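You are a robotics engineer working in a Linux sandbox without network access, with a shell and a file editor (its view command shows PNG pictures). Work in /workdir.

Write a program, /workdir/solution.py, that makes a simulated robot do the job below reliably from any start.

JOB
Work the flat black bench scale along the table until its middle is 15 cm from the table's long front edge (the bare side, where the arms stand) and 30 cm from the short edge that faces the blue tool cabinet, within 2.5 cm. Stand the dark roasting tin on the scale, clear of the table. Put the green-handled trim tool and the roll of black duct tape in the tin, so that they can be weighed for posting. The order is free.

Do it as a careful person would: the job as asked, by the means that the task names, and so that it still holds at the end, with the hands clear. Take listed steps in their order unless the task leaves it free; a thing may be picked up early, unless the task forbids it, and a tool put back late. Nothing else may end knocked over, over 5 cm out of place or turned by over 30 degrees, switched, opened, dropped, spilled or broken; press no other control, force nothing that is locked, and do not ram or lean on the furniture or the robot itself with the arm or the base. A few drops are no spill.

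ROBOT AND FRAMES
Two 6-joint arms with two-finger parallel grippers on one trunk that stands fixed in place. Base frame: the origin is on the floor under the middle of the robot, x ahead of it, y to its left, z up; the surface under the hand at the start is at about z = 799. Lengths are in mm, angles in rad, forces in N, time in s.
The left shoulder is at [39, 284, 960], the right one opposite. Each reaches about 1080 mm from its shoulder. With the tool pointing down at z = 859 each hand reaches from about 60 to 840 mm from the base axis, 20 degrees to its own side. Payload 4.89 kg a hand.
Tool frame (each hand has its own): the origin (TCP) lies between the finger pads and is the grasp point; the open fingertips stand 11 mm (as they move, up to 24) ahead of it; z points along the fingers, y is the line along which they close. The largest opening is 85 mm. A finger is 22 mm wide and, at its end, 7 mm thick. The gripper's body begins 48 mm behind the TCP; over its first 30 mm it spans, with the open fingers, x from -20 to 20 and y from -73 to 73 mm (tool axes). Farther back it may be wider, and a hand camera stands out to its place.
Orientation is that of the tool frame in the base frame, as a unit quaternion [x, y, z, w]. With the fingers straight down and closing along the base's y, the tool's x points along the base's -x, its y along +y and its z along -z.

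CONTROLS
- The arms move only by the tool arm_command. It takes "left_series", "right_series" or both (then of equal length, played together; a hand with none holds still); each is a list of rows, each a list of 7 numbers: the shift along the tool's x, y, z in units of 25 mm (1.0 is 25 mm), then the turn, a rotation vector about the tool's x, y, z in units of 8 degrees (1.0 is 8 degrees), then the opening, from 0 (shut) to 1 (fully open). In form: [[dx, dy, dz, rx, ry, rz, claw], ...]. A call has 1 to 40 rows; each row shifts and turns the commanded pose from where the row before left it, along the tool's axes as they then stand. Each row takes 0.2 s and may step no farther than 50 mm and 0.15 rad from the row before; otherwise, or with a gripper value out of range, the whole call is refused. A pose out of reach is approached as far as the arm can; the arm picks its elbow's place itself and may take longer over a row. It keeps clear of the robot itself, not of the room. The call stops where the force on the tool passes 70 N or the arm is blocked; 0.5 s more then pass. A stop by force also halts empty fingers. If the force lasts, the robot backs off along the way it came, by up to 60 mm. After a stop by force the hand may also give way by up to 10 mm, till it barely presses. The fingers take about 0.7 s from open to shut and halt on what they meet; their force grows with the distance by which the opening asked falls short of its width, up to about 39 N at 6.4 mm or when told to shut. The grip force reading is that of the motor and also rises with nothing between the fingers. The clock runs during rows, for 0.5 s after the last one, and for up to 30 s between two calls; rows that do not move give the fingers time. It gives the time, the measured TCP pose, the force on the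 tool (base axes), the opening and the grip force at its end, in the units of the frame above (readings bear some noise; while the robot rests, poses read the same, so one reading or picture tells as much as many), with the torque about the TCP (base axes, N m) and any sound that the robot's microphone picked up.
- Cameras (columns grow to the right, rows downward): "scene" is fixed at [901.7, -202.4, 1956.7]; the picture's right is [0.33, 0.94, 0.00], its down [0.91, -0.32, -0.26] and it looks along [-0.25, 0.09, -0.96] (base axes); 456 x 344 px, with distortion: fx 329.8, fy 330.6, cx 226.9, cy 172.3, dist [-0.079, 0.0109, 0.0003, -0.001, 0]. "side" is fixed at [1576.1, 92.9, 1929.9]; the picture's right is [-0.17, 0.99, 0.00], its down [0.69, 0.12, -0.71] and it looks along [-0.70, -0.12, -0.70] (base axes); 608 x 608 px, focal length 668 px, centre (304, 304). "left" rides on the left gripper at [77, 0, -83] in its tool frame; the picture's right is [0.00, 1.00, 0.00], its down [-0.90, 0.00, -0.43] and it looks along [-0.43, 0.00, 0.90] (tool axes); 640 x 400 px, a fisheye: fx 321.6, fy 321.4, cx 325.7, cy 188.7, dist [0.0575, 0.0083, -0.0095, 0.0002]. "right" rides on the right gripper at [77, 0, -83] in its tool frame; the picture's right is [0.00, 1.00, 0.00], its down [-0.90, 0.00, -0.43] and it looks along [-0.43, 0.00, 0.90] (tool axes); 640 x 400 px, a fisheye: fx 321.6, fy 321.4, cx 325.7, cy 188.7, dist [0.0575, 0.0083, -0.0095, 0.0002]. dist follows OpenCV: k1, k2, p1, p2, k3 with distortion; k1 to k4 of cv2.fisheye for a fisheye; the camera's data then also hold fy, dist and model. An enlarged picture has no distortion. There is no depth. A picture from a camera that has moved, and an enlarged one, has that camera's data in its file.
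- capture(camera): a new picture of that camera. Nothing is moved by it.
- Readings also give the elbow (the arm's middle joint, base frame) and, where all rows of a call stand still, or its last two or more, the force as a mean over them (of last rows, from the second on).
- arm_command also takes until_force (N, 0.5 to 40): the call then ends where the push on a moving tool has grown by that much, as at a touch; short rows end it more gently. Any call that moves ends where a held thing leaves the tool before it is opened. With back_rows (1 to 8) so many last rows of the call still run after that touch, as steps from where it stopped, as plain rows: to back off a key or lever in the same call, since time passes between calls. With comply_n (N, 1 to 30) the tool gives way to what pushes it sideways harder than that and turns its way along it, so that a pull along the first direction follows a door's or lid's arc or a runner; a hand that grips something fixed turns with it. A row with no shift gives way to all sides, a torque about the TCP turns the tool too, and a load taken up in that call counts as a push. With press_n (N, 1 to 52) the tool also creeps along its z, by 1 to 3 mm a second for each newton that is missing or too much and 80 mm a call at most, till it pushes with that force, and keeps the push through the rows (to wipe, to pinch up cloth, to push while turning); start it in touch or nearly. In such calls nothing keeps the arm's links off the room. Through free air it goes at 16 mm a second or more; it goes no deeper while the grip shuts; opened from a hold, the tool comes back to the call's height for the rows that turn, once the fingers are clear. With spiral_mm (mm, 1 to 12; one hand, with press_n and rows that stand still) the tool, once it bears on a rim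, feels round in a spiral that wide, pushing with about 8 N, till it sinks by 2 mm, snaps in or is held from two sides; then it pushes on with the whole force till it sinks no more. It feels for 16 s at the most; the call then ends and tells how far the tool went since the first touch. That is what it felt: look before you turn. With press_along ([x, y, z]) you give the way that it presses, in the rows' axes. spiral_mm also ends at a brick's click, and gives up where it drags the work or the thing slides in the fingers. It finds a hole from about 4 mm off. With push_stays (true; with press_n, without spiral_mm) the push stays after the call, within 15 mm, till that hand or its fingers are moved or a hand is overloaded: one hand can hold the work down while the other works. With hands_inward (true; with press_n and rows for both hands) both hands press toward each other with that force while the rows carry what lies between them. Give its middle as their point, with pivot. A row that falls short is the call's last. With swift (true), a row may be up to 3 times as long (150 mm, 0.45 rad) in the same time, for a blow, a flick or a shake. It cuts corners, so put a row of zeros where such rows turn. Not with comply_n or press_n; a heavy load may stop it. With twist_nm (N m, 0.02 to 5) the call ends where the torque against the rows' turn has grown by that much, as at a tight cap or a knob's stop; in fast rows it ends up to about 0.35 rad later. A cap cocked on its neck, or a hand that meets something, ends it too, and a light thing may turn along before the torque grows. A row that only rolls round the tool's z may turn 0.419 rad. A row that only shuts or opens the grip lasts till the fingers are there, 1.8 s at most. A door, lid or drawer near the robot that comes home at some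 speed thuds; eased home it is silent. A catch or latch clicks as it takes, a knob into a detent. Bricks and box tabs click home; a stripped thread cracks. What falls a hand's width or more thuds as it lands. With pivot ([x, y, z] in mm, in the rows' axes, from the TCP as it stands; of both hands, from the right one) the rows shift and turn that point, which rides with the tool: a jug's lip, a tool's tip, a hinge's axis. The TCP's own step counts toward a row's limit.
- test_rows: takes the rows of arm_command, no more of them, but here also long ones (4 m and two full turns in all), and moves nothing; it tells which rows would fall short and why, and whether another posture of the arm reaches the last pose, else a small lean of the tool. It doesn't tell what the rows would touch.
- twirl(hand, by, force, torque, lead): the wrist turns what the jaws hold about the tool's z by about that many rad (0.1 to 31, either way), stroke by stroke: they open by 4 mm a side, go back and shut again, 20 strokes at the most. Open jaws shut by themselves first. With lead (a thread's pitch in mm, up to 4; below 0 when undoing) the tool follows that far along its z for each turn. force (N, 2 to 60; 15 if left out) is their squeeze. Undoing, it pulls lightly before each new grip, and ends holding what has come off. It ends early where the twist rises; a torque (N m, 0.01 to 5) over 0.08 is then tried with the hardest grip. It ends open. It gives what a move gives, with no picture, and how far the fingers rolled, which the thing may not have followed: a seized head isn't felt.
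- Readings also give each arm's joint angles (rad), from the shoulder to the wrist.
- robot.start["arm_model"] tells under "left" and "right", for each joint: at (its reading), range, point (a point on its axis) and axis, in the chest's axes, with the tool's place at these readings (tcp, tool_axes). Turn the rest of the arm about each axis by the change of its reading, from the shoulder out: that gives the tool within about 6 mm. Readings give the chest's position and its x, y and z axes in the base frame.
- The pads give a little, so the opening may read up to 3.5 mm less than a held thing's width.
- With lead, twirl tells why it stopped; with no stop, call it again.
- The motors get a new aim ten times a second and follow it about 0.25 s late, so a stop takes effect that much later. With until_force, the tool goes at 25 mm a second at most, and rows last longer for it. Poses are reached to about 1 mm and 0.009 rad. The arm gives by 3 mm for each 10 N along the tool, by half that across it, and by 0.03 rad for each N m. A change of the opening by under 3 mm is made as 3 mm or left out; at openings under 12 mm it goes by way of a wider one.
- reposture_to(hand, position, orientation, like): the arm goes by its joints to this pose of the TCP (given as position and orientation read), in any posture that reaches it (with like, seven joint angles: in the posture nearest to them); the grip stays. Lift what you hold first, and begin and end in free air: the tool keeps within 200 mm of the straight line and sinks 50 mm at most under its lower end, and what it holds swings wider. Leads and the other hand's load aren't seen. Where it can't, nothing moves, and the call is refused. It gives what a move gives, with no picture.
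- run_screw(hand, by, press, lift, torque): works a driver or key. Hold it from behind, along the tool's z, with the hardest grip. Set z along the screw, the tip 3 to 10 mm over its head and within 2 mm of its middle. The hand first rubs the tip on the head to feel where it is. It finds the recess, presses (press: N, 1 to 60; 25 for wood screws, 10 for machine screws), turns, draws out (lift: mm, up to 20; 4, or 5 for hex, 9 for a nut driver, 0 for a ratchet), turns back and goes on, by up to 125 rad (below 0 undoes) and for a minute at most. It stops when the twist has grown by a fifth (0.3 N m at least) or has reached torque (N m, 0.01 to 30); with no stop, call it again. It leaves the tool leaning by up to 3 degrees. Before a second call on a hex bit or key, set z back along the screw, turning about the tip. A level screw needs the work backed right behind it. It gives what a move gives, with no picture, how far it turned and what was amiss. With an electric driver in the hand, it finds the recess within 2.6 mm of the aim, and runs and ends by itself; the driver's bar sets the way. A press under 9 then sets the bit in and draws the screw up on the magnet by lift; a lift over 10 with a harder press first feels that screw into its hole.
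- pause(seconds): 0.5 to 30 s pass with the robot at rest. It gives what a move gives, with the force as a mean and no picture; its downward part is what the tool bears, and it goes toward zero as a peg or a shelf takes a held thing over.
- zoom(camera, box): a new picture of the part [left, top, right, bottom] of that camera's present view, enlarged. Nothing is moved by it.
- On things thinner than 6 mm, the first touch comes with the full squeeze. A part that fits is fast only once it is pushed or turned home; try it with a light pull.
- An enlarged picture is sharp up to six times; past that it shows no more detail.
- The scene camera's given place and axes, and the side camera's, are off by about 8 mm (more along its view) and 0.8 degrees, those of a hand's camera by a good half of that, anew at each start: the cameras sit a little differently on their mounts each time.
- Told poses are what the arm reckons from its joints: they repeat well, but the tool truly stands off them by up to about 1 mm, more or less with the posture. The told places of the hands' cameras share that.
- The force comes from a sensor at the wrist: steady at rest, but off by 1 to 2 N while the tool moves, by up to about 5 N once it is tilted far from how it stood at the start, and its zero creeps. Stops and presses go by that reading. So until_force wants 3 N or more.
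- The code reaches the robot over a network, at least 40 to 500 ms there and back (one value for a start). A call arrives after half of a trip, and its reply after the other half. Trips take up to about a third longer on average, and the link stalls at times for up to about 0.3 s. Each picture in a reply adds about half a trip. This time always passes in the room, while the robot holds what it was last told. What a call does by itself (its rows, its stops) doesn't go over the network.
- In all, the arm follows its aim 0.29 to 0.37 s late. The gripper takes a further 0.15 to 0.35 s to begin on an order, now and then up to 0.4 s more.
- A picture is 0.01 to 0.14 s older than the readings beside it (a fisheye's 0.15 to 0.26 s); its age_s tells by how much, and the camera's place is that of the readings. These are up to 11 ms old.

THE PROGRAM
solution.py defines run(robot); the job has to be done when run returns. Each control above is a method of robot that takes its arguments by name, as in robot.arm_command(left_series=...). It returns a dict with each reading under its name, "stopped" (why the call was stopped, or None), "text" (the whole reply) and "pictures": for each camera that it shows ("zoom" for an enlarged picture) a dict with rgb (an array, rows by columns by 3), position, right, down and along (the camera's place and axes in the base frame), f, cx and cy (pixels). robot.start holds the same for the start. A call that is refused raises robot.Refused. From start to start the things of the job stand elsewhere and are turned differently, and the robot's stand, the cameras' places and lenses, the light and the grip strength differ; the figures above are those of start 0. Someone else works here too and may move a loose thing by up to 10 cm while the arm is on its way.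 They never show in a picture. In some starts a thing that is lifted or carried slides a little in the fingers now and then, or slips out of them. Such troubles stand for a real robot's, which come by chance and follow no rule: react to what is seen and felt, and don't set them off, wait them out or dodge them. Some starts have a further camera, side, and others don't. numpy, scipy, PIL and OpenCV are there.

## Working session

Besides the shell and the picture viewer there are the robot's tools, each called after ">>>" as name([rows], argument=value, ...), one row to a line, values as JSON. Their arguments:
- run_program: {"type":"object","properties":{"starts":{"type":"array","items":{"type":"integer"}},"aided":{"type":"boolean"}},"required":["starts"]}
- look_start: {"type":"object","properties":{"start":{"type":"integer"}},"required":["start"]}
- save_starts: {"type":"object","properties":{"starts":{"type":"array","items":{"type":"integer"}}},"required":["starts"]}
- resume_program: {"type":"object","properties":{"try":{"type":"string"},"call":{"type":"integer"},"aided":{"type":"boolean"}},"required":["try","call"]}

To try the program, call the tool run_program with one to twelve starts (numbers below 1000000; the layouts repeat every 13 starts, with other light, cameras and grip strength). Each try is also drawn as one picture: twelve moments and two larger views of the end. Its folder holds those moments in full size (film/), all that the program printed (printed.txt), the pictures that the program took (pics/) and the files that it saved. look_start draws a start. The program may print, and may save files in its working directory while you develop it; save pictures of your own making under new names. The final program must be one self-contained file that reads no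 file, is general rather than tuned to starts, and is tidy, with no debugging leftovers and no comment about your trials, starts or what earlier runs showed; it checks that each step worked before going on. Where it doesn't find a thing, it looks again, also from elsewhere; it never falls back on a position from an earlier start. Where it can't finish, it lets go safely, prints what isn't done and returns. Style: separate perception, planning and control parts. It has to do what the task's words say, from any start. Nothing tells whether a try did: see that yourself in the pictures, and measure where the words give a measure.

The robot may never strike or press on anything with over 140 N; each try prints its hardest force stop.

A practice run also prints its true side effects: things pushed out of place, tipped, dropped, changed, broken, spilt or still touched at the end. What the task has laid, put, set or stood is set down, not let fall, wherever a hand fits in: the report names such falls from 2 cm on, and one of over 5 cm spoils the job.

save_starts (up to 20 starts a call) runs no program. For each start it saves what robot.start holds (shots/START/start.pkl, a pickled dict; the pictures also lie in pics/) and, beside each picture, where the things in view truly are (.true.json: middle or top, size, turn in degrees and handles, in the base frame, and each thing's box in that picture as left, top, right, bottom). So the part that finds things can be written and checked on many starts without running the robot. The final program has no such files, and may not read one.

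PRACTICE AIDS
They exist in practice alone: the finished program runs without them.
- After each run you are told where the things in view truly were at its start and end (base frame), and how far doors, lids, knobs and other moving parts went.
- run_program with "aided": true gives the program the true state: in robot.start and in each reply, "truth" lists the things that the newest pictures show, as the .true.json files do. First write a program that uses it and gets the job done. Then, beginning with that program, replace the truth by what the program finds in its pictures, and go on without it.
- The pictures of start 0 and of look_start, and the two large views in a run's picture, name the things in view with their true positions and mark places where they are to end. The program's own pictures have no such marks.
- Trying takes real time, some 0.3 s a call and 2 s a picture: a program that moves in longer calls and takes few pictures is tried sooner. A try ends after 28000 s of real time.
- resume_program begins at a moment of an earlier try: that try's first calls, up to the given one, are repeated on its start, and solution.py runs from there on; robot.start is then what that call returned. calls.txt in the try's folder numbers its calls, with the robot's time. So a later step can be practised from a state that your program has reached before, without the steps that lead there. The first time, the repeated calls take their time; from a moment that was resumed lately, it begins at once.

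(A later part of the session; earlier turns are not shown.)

View /workdir/v/a.png

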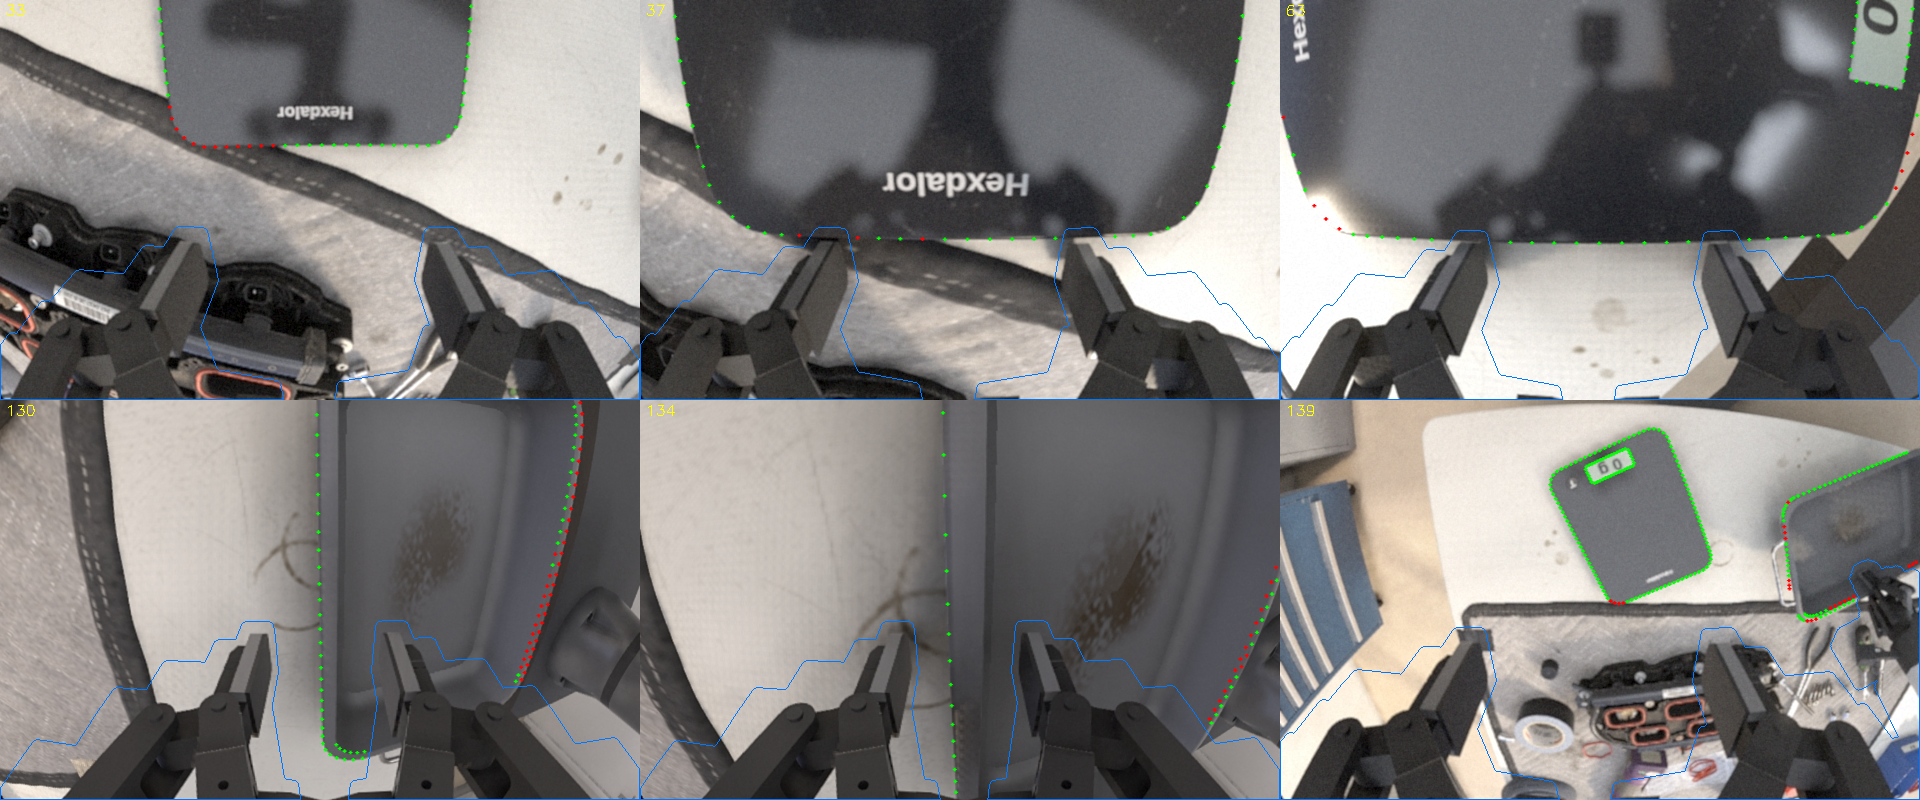

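```bash
cd /workdir && wc -l src/*.py && cat src/p1_base.py src/p2_view.py
```

```text
  191 src/p1_base.py
  155 src/p2_view.py
  269 src/p3_find.py
  256 src/p4_plan.py
   89 src/p5_control.py
  407 src/p6_job.py
   69 src/x_dev.py
 1436 total
"""Slide the bench scale to its place, stand the roasting tin on it, and lay the trim tool and the tape in the tin.

Parts: shapes and geometry, perception, planning, control, and the job that ties them together.
Lengths are in mm, angles in rad, forces in N, all in the robot's base frame unless said otherwise.
"""
import copy
import itertools
import math
from collections import Counter
from dataclasses import dataclass

import cv2
import numpy as np
from scipy.optimize import least_squares
from scipy.spatial.transform import Rotation

# ======================================================================================================
# Shapes and geometry
# ======================================================================================================

DEG = math.pi / 180
UP = np.array([0.0, 0.0, 1.0])
HANDS = ("left", "right")

NOMINAL_SURFACE = 799.0
MAT_THICKNESS = 3.0
# Corner frame: where the front edge and the short edge by the cabinet would meet; x runs away from the front edge.
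TABLE_CORNER, TABLE_BEVEL = 30.0, 8.0
GOAL_FROM_CORNER = (150.0, 300.0)
GOAL_TOLERANCE = 25.0

# Scale frame: the middle of its top; x runs from the display to the far end.
SCALE_HALF, SCALE_CORNER, SCALE_HEIGHT = (110.0, 85.0), 22.0, 18.0
DISPLAY_X, DISPLAY_HALF = -86.0, (12.5, 31.0)
# Tin frame: the middle of its rim; x runs across it, y along it.
TIN_HALF, TIN_CORNER, TIN_HEIGHT, TIN_FLANGE, TIN_FLOOR = (100.0, 148.0), 38.0, 50.0, 9.0, 2.0
TIN_INSIDE_HALF, TIN_INSIDE_CORNER, TIN_FOOT_INSET = (83.0, 130.0), 22.0, 16.0
# Tape frame: the middle of its upper face.
TAPE_RADIUS, CORE_OUTER, CORE_INNER, TAPE_HEIGHT = 58.0, 41.6, 38.0, 49.0
# Trim tool frame: on its axis in the middle of the handle, level as it lies; x runs toward the fork.
TOOL_PROFILE = np.array([(-64, 7.0), (-61, 12.5), (-53, 15.3), (-38, 16.5), (-2, 16.5), (13, 15.5), (28, 13.0),
                         (38, 12.8), (55, 14.3), (61, 13.5), (62, 9.0), (69, 10.5), (77, 5.0), (79, 2.4),
                         (147, 2.4), (182, 9.5), (190, 9.0)])
TOOL_AXIS_HEIGHT, TOOL_AXIS_SLOPE = 15.0, -0.025
# Its green patches: the middle and half the length along the axis, and the angle round it from the top.
TOOL_PATCHES = ([(-10.2, 30.2, angle * DEG) for angle in (-125, -55, 55, 125)]
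                + [(45.2, 8.8, angle * DEG) for angle in (-125, -55, 0, 55, 125, 180)])

FULL_OPENING = 85.0


def heading(angle):
    return np.array([math.cos(angle), math.sin(angle), 0.0])


def wrap(angle, period=2 * math.pi):
    return (angle + period / 2) % period - period / 2


def unit(v):
    return v / (np.linalg.norm(v, axis=-1, keepdims=True) + 1e-12)


def bearing(direction):
    return math.atan2(direction[1], direction[0])


def turn(vector):
    return Rotation.from_rotvec(vector).as_matrix()


def swing(a, b):
    """Rotation vector of the shortest turn from direction a to direction b."""
    axis = np.cross(a, b)
    return unit(axis) * math.atan2(np.linalg.norm(axis), a @ b)


def flat_distance(a, b):
    return math.hypot(a[0] - b[0], a[1] - b[1])


def at_height(point, z):
    return np.array([point[0], point[1], z], float)


@dataclass
class Pose:
    p: np.ndarray
    R: np.ndarray

    @staticmethod
    def level(point, yaw=0.0):
        return Pose(np.array(point, float), turn(UP * yaw))

    def __matmul__(self, other):
        return Pose(self.to_world(other.p), self.R @ other.R)

    def inverse(self):
        return Pose(-self.R.T @ self.p, self.R.T)

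    def to_world(self, points):
        return np.asarray(points, float) @ self.R.T + self.p

    def to_local(self, points):
        return (np.asarray(points, float) - self.p) @ self.R

    def moved(self, shift):
        return Pose(self.p + shift, self.R)

    def at_height(self, z):
        return Pose(at_height(self.p, z), self.R)

    def backed(self, distance):
        return self.moved(-self.R[:, 2] * distance)

    def levelled(self):
        return Pose.level(self.p, self.yaw)

    @property
    def yaw(self):
        return bearing(self.R[:, 0])

    @property
    def tilt(self):
        return math.acos(min(1.0, abs(self.R[2, 2])))


HAND_DOWN = np.diag([-1.0, 1.0, -1.0])


def hand_pose(point, yaw, lean=(0.0, 0.0, 0.0)):
    """Fingers down, the camera looking toward `yaw`, the wrist leant along the level vector `lean` by its length."""
    return Pose(np.array(point, float), turn(np.cross(UP, lean)) @ turn(UP * yaw) @ HAND_DOWN)


def yaw_and_lean(pose):
    """The inverse of hand_pose."""
    tip = swing(UP, -pose.R[:, 2])
    return Pose(pose.p, turn(-tip) @ pose.R @ HAND_DOWN).yaw, np.cross(tip, UP)


def fingertip_reach(opening):
    """How far the fingertips stand ahead of the TCP; they swing on a parallel linkage."""
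    return math.sqrt(57.0 ** 2 - (opening / 2 - 5.5) ** 2) - 32.5


def gripper_boxes(opening):
    """Rough boxes (low corner, high corner) round the fingers and their links, in the tool frame."""
    tip, gap = fingertip_reach(opening), opening / 2
    one_side = [((-12, gap - 1, tip - 40), (12, gap + 9, tip + 1)),
                ((-12, gap + 3, tip - 55), (12, gap + 17, tip - 12)),
                ((-20, gap - 4, tip - 58), (20, gap + 26, tip - 36)),
                ((-20, gap * 0.55 + 2, -62), (20, gap * 0.6 + 46, tip - 50)),
                ((-20, 6, -90), (20, 74, -52))]
    return one_side + [((a[0], -b[1], a[2]), (b[0], -a[1], b[2])) for a, b in one_side]


WRIST_BOXES = [((-42, -42, -140), (42, 42, -48)), ((-60, -60, -320), (60, 60, -140)), ((35, -25, -130), (105, 25, -60))]


def rounded_rectangle(half, radius, spacing):
    """Points on the outline at z = 0, and their outward normals."""
    points, normals = [], []
    for quarter in range(4):
        out, along = heading(quarter * math.pi / 2), heading((quarter + 1) * math.pi / 2)
        depth, span = half[quarter % 2], half[1 - quarter % 2] - radius
        count = int(2 * span / spacing)
        for k in range(count):
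            points.append(out * depth + along * span * ((2 * k + 1) / count - 1))
            normals.append(out)
        count = round(radius * math.pi / 2 / spacing)
        for k in range(count):
            normals.append(heading((quarter + (k + 0.5) / count) * math.pi / 2))
            points.append(out * (depth - radius) + along * span + normals[-1] * radius)
    return np.array(points), np.array(normals)


def circle(radius, spacing):
    return rounded_rectangle((radius, radius), radius, spacing)


def distance_outside(points, half, radius):
    """Signed distance of local points from a rounded rectangle; negative inside it."""
    q = np.abs(np.asarray(points)[..., :2]) - (np.array(half) - radius)
    return np.linalg.norm(np.maximum(q, 0), axis=-1) + np.minimum(q.max(axis=-1), 0) - radius


def tool_radius(x):
    return np.interp(x, TOOL_PROFILE[:, 0], TOOL_PROFILE[:, 1])


# ======================================================================================================
# Perception: pictures and the calibration of the hands' cameras
# ======================================================================================================

class Grid:
    """A level raster: rows run along the base's x, columns along its y."""

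    def __init__(self, low, high, cell):
        self.low, self.cell = np.array(low[:2], float), cell
        self.shape = tuple(int((high[k] - low[k]) / cell) + 1 for k in range(2))

    @staticmethod
    def around(point, reach, cell):
        return Grid(np.array(point[:2]) - reach, np.array(point[:2]) + reach, cell)

    def point(self, row, column, z):
        row, column = np.broadcast_arrays(row, column)
        return np.stack([self.low[0] + row * self.cell, self.low[1] + column * self.cell, np.full(row.shape, z)], -1)

    def points(self, z):
        return self.point(*np.indices(self.shape), z)


class View:
    """One picture with its camera; `hidden` marks the pixels that the robot's hands cover."""

    def __init__(self, picture, hands=(), own=None, mount=None):
        self.lens, self.hands, self.own = picture, hands, own
        self.rgb = np.asarray(picture["rgb"], np.float32)
        axes = np.stack([picture[key] for key in ("right", "down", "along")], axis=1)
        self.told = Pose(np.array(picture["position"], float), axes)
        self.remount(np.zeros(6) if mount is None else mount)

    def remount(self, mount):
        self.camera = self.told @ Pose(mount[:3], turn(mount[3:]))
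        self.hidden = np.zeros(self.rgb.shape[:2], np.uint8)
        lattice = np.array(list(itertools.product(np.linspace(0, 1, 5), repeat=3)))
        for name, pose, opening in self.hands:
            for low, high in gripper_boxes(opening) + ([] if name == self.own else WRIST_BOXES):
                self.hide(pose.to_world(np.array(low) + lattice * np.subtract(high, low)))

    def hide(self, points):
        pixels, ahead = self.project(points)
        if ahead.sum() > 2:
            outline = cv2.convexHull(pixels[ahead].round().astype(np.int32))
            cv2.fillConvexPoly(self.hidden, outline, 1)
            cv2.polylines(self.hidden, [outline], True, 1, 7)

    def behind(self, things):
        """This view with what the things (shape, pose) cover marked as hidden too."""
        view = copy.copy(self)
        view.hidden = self.hidden.copy()
        for shape, pose in things:
            view.hide(pose.to_world(shape.hull))
        return view

    def project(self, points):
        """Pixels of the points, and which of them lie in the lens's field."""
        x, y, z = np.moveaxis(self.camera.to_local(points), -1, 0)
        r = np.hypot(x, y) + 1e-9
        angle = np.arctan2(r, z)
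        model, k = self.lens.get("model"), self.lens.get("dist")
        if model == "fisheye":
            a2 = angle * angle
            gain = angle * (1 + a2 * (k[0] + a2 * (k[1] + a2 * (k[2] + a2 * k[3])))) / r
            u, v, ahead = x * gain, y * gain, angle < 78 * DEG
        else:
            ahead = angle < 55 * DEG
            u, v = np.where(ahead, x / np.maximum(z, 1), 0), np.where(ahead, y / np.maximum(z, 1), 0)
            if model:
                r2 = u * u + v * v
                gain = 1 + r2 * (k[0] + r2 * (k[1] + r2 * k[4]))
                u, v = (u * gain + 2 * k[2] * u * v + k[3] * (r2 + 2 * u * u),
                        v * gain + k[2] * (r2 + 2 * v * v) + 2 * k[3] * u * v)
        lens = self.lens
        pixels = np.stack([lens["cx"] + lens["f"] * u, lens["cy"] + lens.get("fy", lens["f"]) * v], -1)
        return pixels - 0.5, ahead

    def sample(self, points):
        """Colours at a two-dimensional array of points, and which of them are seen."""
        pixels, ahead = self.project(points)
        pixels = pixels.astype(np.float32)
        colours = cv2.remap(self.rgb, pixels, None, cv2.INTER_LINEAR, borderMode=cv2.BORDER_REPLICATE)
        hidden = cv2.remap(self.hidden, pixels, None, cv2.INTER_NEAREST, borderValue=1)
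        return colours, ahead & (hidden == 0)

    def overhead(self, grid, z):
        """The picture as seen from straight above, true for whatever lies at height z."""
        fine = Grid(grid.low - grid.cell / 4, grid.low + (np.array(grid.shape) - 0.6) * grid.cell, grid.cell / 2)
        colours, seen = self.sample(fine.points(z))
        size = grid.shape[::-1]
        return (cv2.resize(colours, size, interpolation=cv2.INTER_AREA),
                cv2.resize(seen.astype(np.float32), size, interpolation=cv2.INTER_AREA) > 0.99)


def match_patches(first, second, z):
    """Pairs of points at height z under which the two views show the same patch of texture."""
    patch, search = 9, 20
    grid = Grid.around((first.camera.p + second.camera.p) / 2, 330, 1.5)
    greys, usable = [], []
    for view in (first, second):
        colours, seen = view.overhead(grid, z)
        grey = cv2.GaussianBlur(colours.mean(axis=2), (0, 0), 0.8)
        greys.append(grey - cv2.GaussianBlur(grey, (0, 0), 5))
        seen &= np.linalg.norm(grid.points(z) - view.camera.p, axis=-1) < 1.7 * (view.camera.p[2] - z)
        usable.append(cv2.erode(seen.astype(np.uint8), np.ones((2 * patch + 7,) * 2, np.uint8)))
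    both, rim = usable[0] & usable[1], patch + search
    both[:rim], both[-rim:], both[:, :rim], both[:, -rim:] = 0, 0, 0, 0
    corners = cv2.goodFeaturesToTrack(np.arcsinh(greys[0] / 6), 400, 0.01, 7, mask=both, blockSize=7)
    pairs = []
    for column, row in [] if corners is None else corners[:, 0].astype(int):
        score = cv2.matchTemplate(greys[1][row - rim:row + rim + 1, column - rim:column + rim + 1],
                                  greys[0][row - patch:row + patch + 1, column - patch:column + patch + 1],
                                  cv2.TM_CCOEFF_NORMED)
        i, j = np.unravel_index(score.argmax(), score.shape)
        if score[i, j] > 0.7 and 0 < i < 2 * search and 0 < j < 2 * search:
            di, dj = peak_offset(*score[i - 1:i + 2, j]), peak_offset(*score[i, j - 1:j + 2])
            pairs.append((grid.point(row, column, z), grid.point(row + i + di - search, column + j + dj - search, z)))
    return np.array(pairs).reshape(-1, 2, 3)


def peak_offset(before, at, after):
    return np.clip(0.5 * (before - after) / np.minimum(before - 2 * at + after, -1e-9), -0.5, 0.5)


def calibrate_mount(views, surface, surface_error):
    """How a hand's camera truly sits on its mount (shift, turn), and the height of the mat that its views show."""
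    rays = []
    for first, second in itertools.combinations(views, 2):
        pairs = match_patches(first, second, surface)
        if len(pairs):
            rays.append([(v.told, unit(v.camera.to_local(pairs[:, k]))) for k, v in enumerate((first, second))])
    if sum(len(pair[0][1]) for pair in rays) < 40:
        return np.zeros(6), surface

    def misfit(x, softness):
        mount, gaps = Pose(x[:3], turn(x[3:6])), []
        for pair in rays:
            hits = []
            for told, directions in pair:
                camera = told @ mount
                along = directions @ camera.R.T
                hits.append(camera.p + along * ((surface + x[6] - camera.p[2]) / along[:, 2:]))
            gaps.append((hits[0] - hits[1])[:, :2])
        gaps = np.concatenate(gaps)
        size = (gaps ** 2).sum(axis=1, keepdims=True) / softness ** 2 + 1e-12
        soft = gaps / softness * np.sqrt(np.log1p(size) / size)
        return np.concatenate([0.4 * soft.ravel(), x[:3] / 4, x[3:6] / (0.45 * DEG), [x[6] / surface_error]])

    x = np.zeros(7)
    for softness in (8.0, 3.0, 1.2):
        x = least_squares(misfit, x, args=(softness,), x_scale=[1, 1, 1, 0.003, 0.003, 0.003, 1]).x
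    return x[:6], surface + x[6]
```

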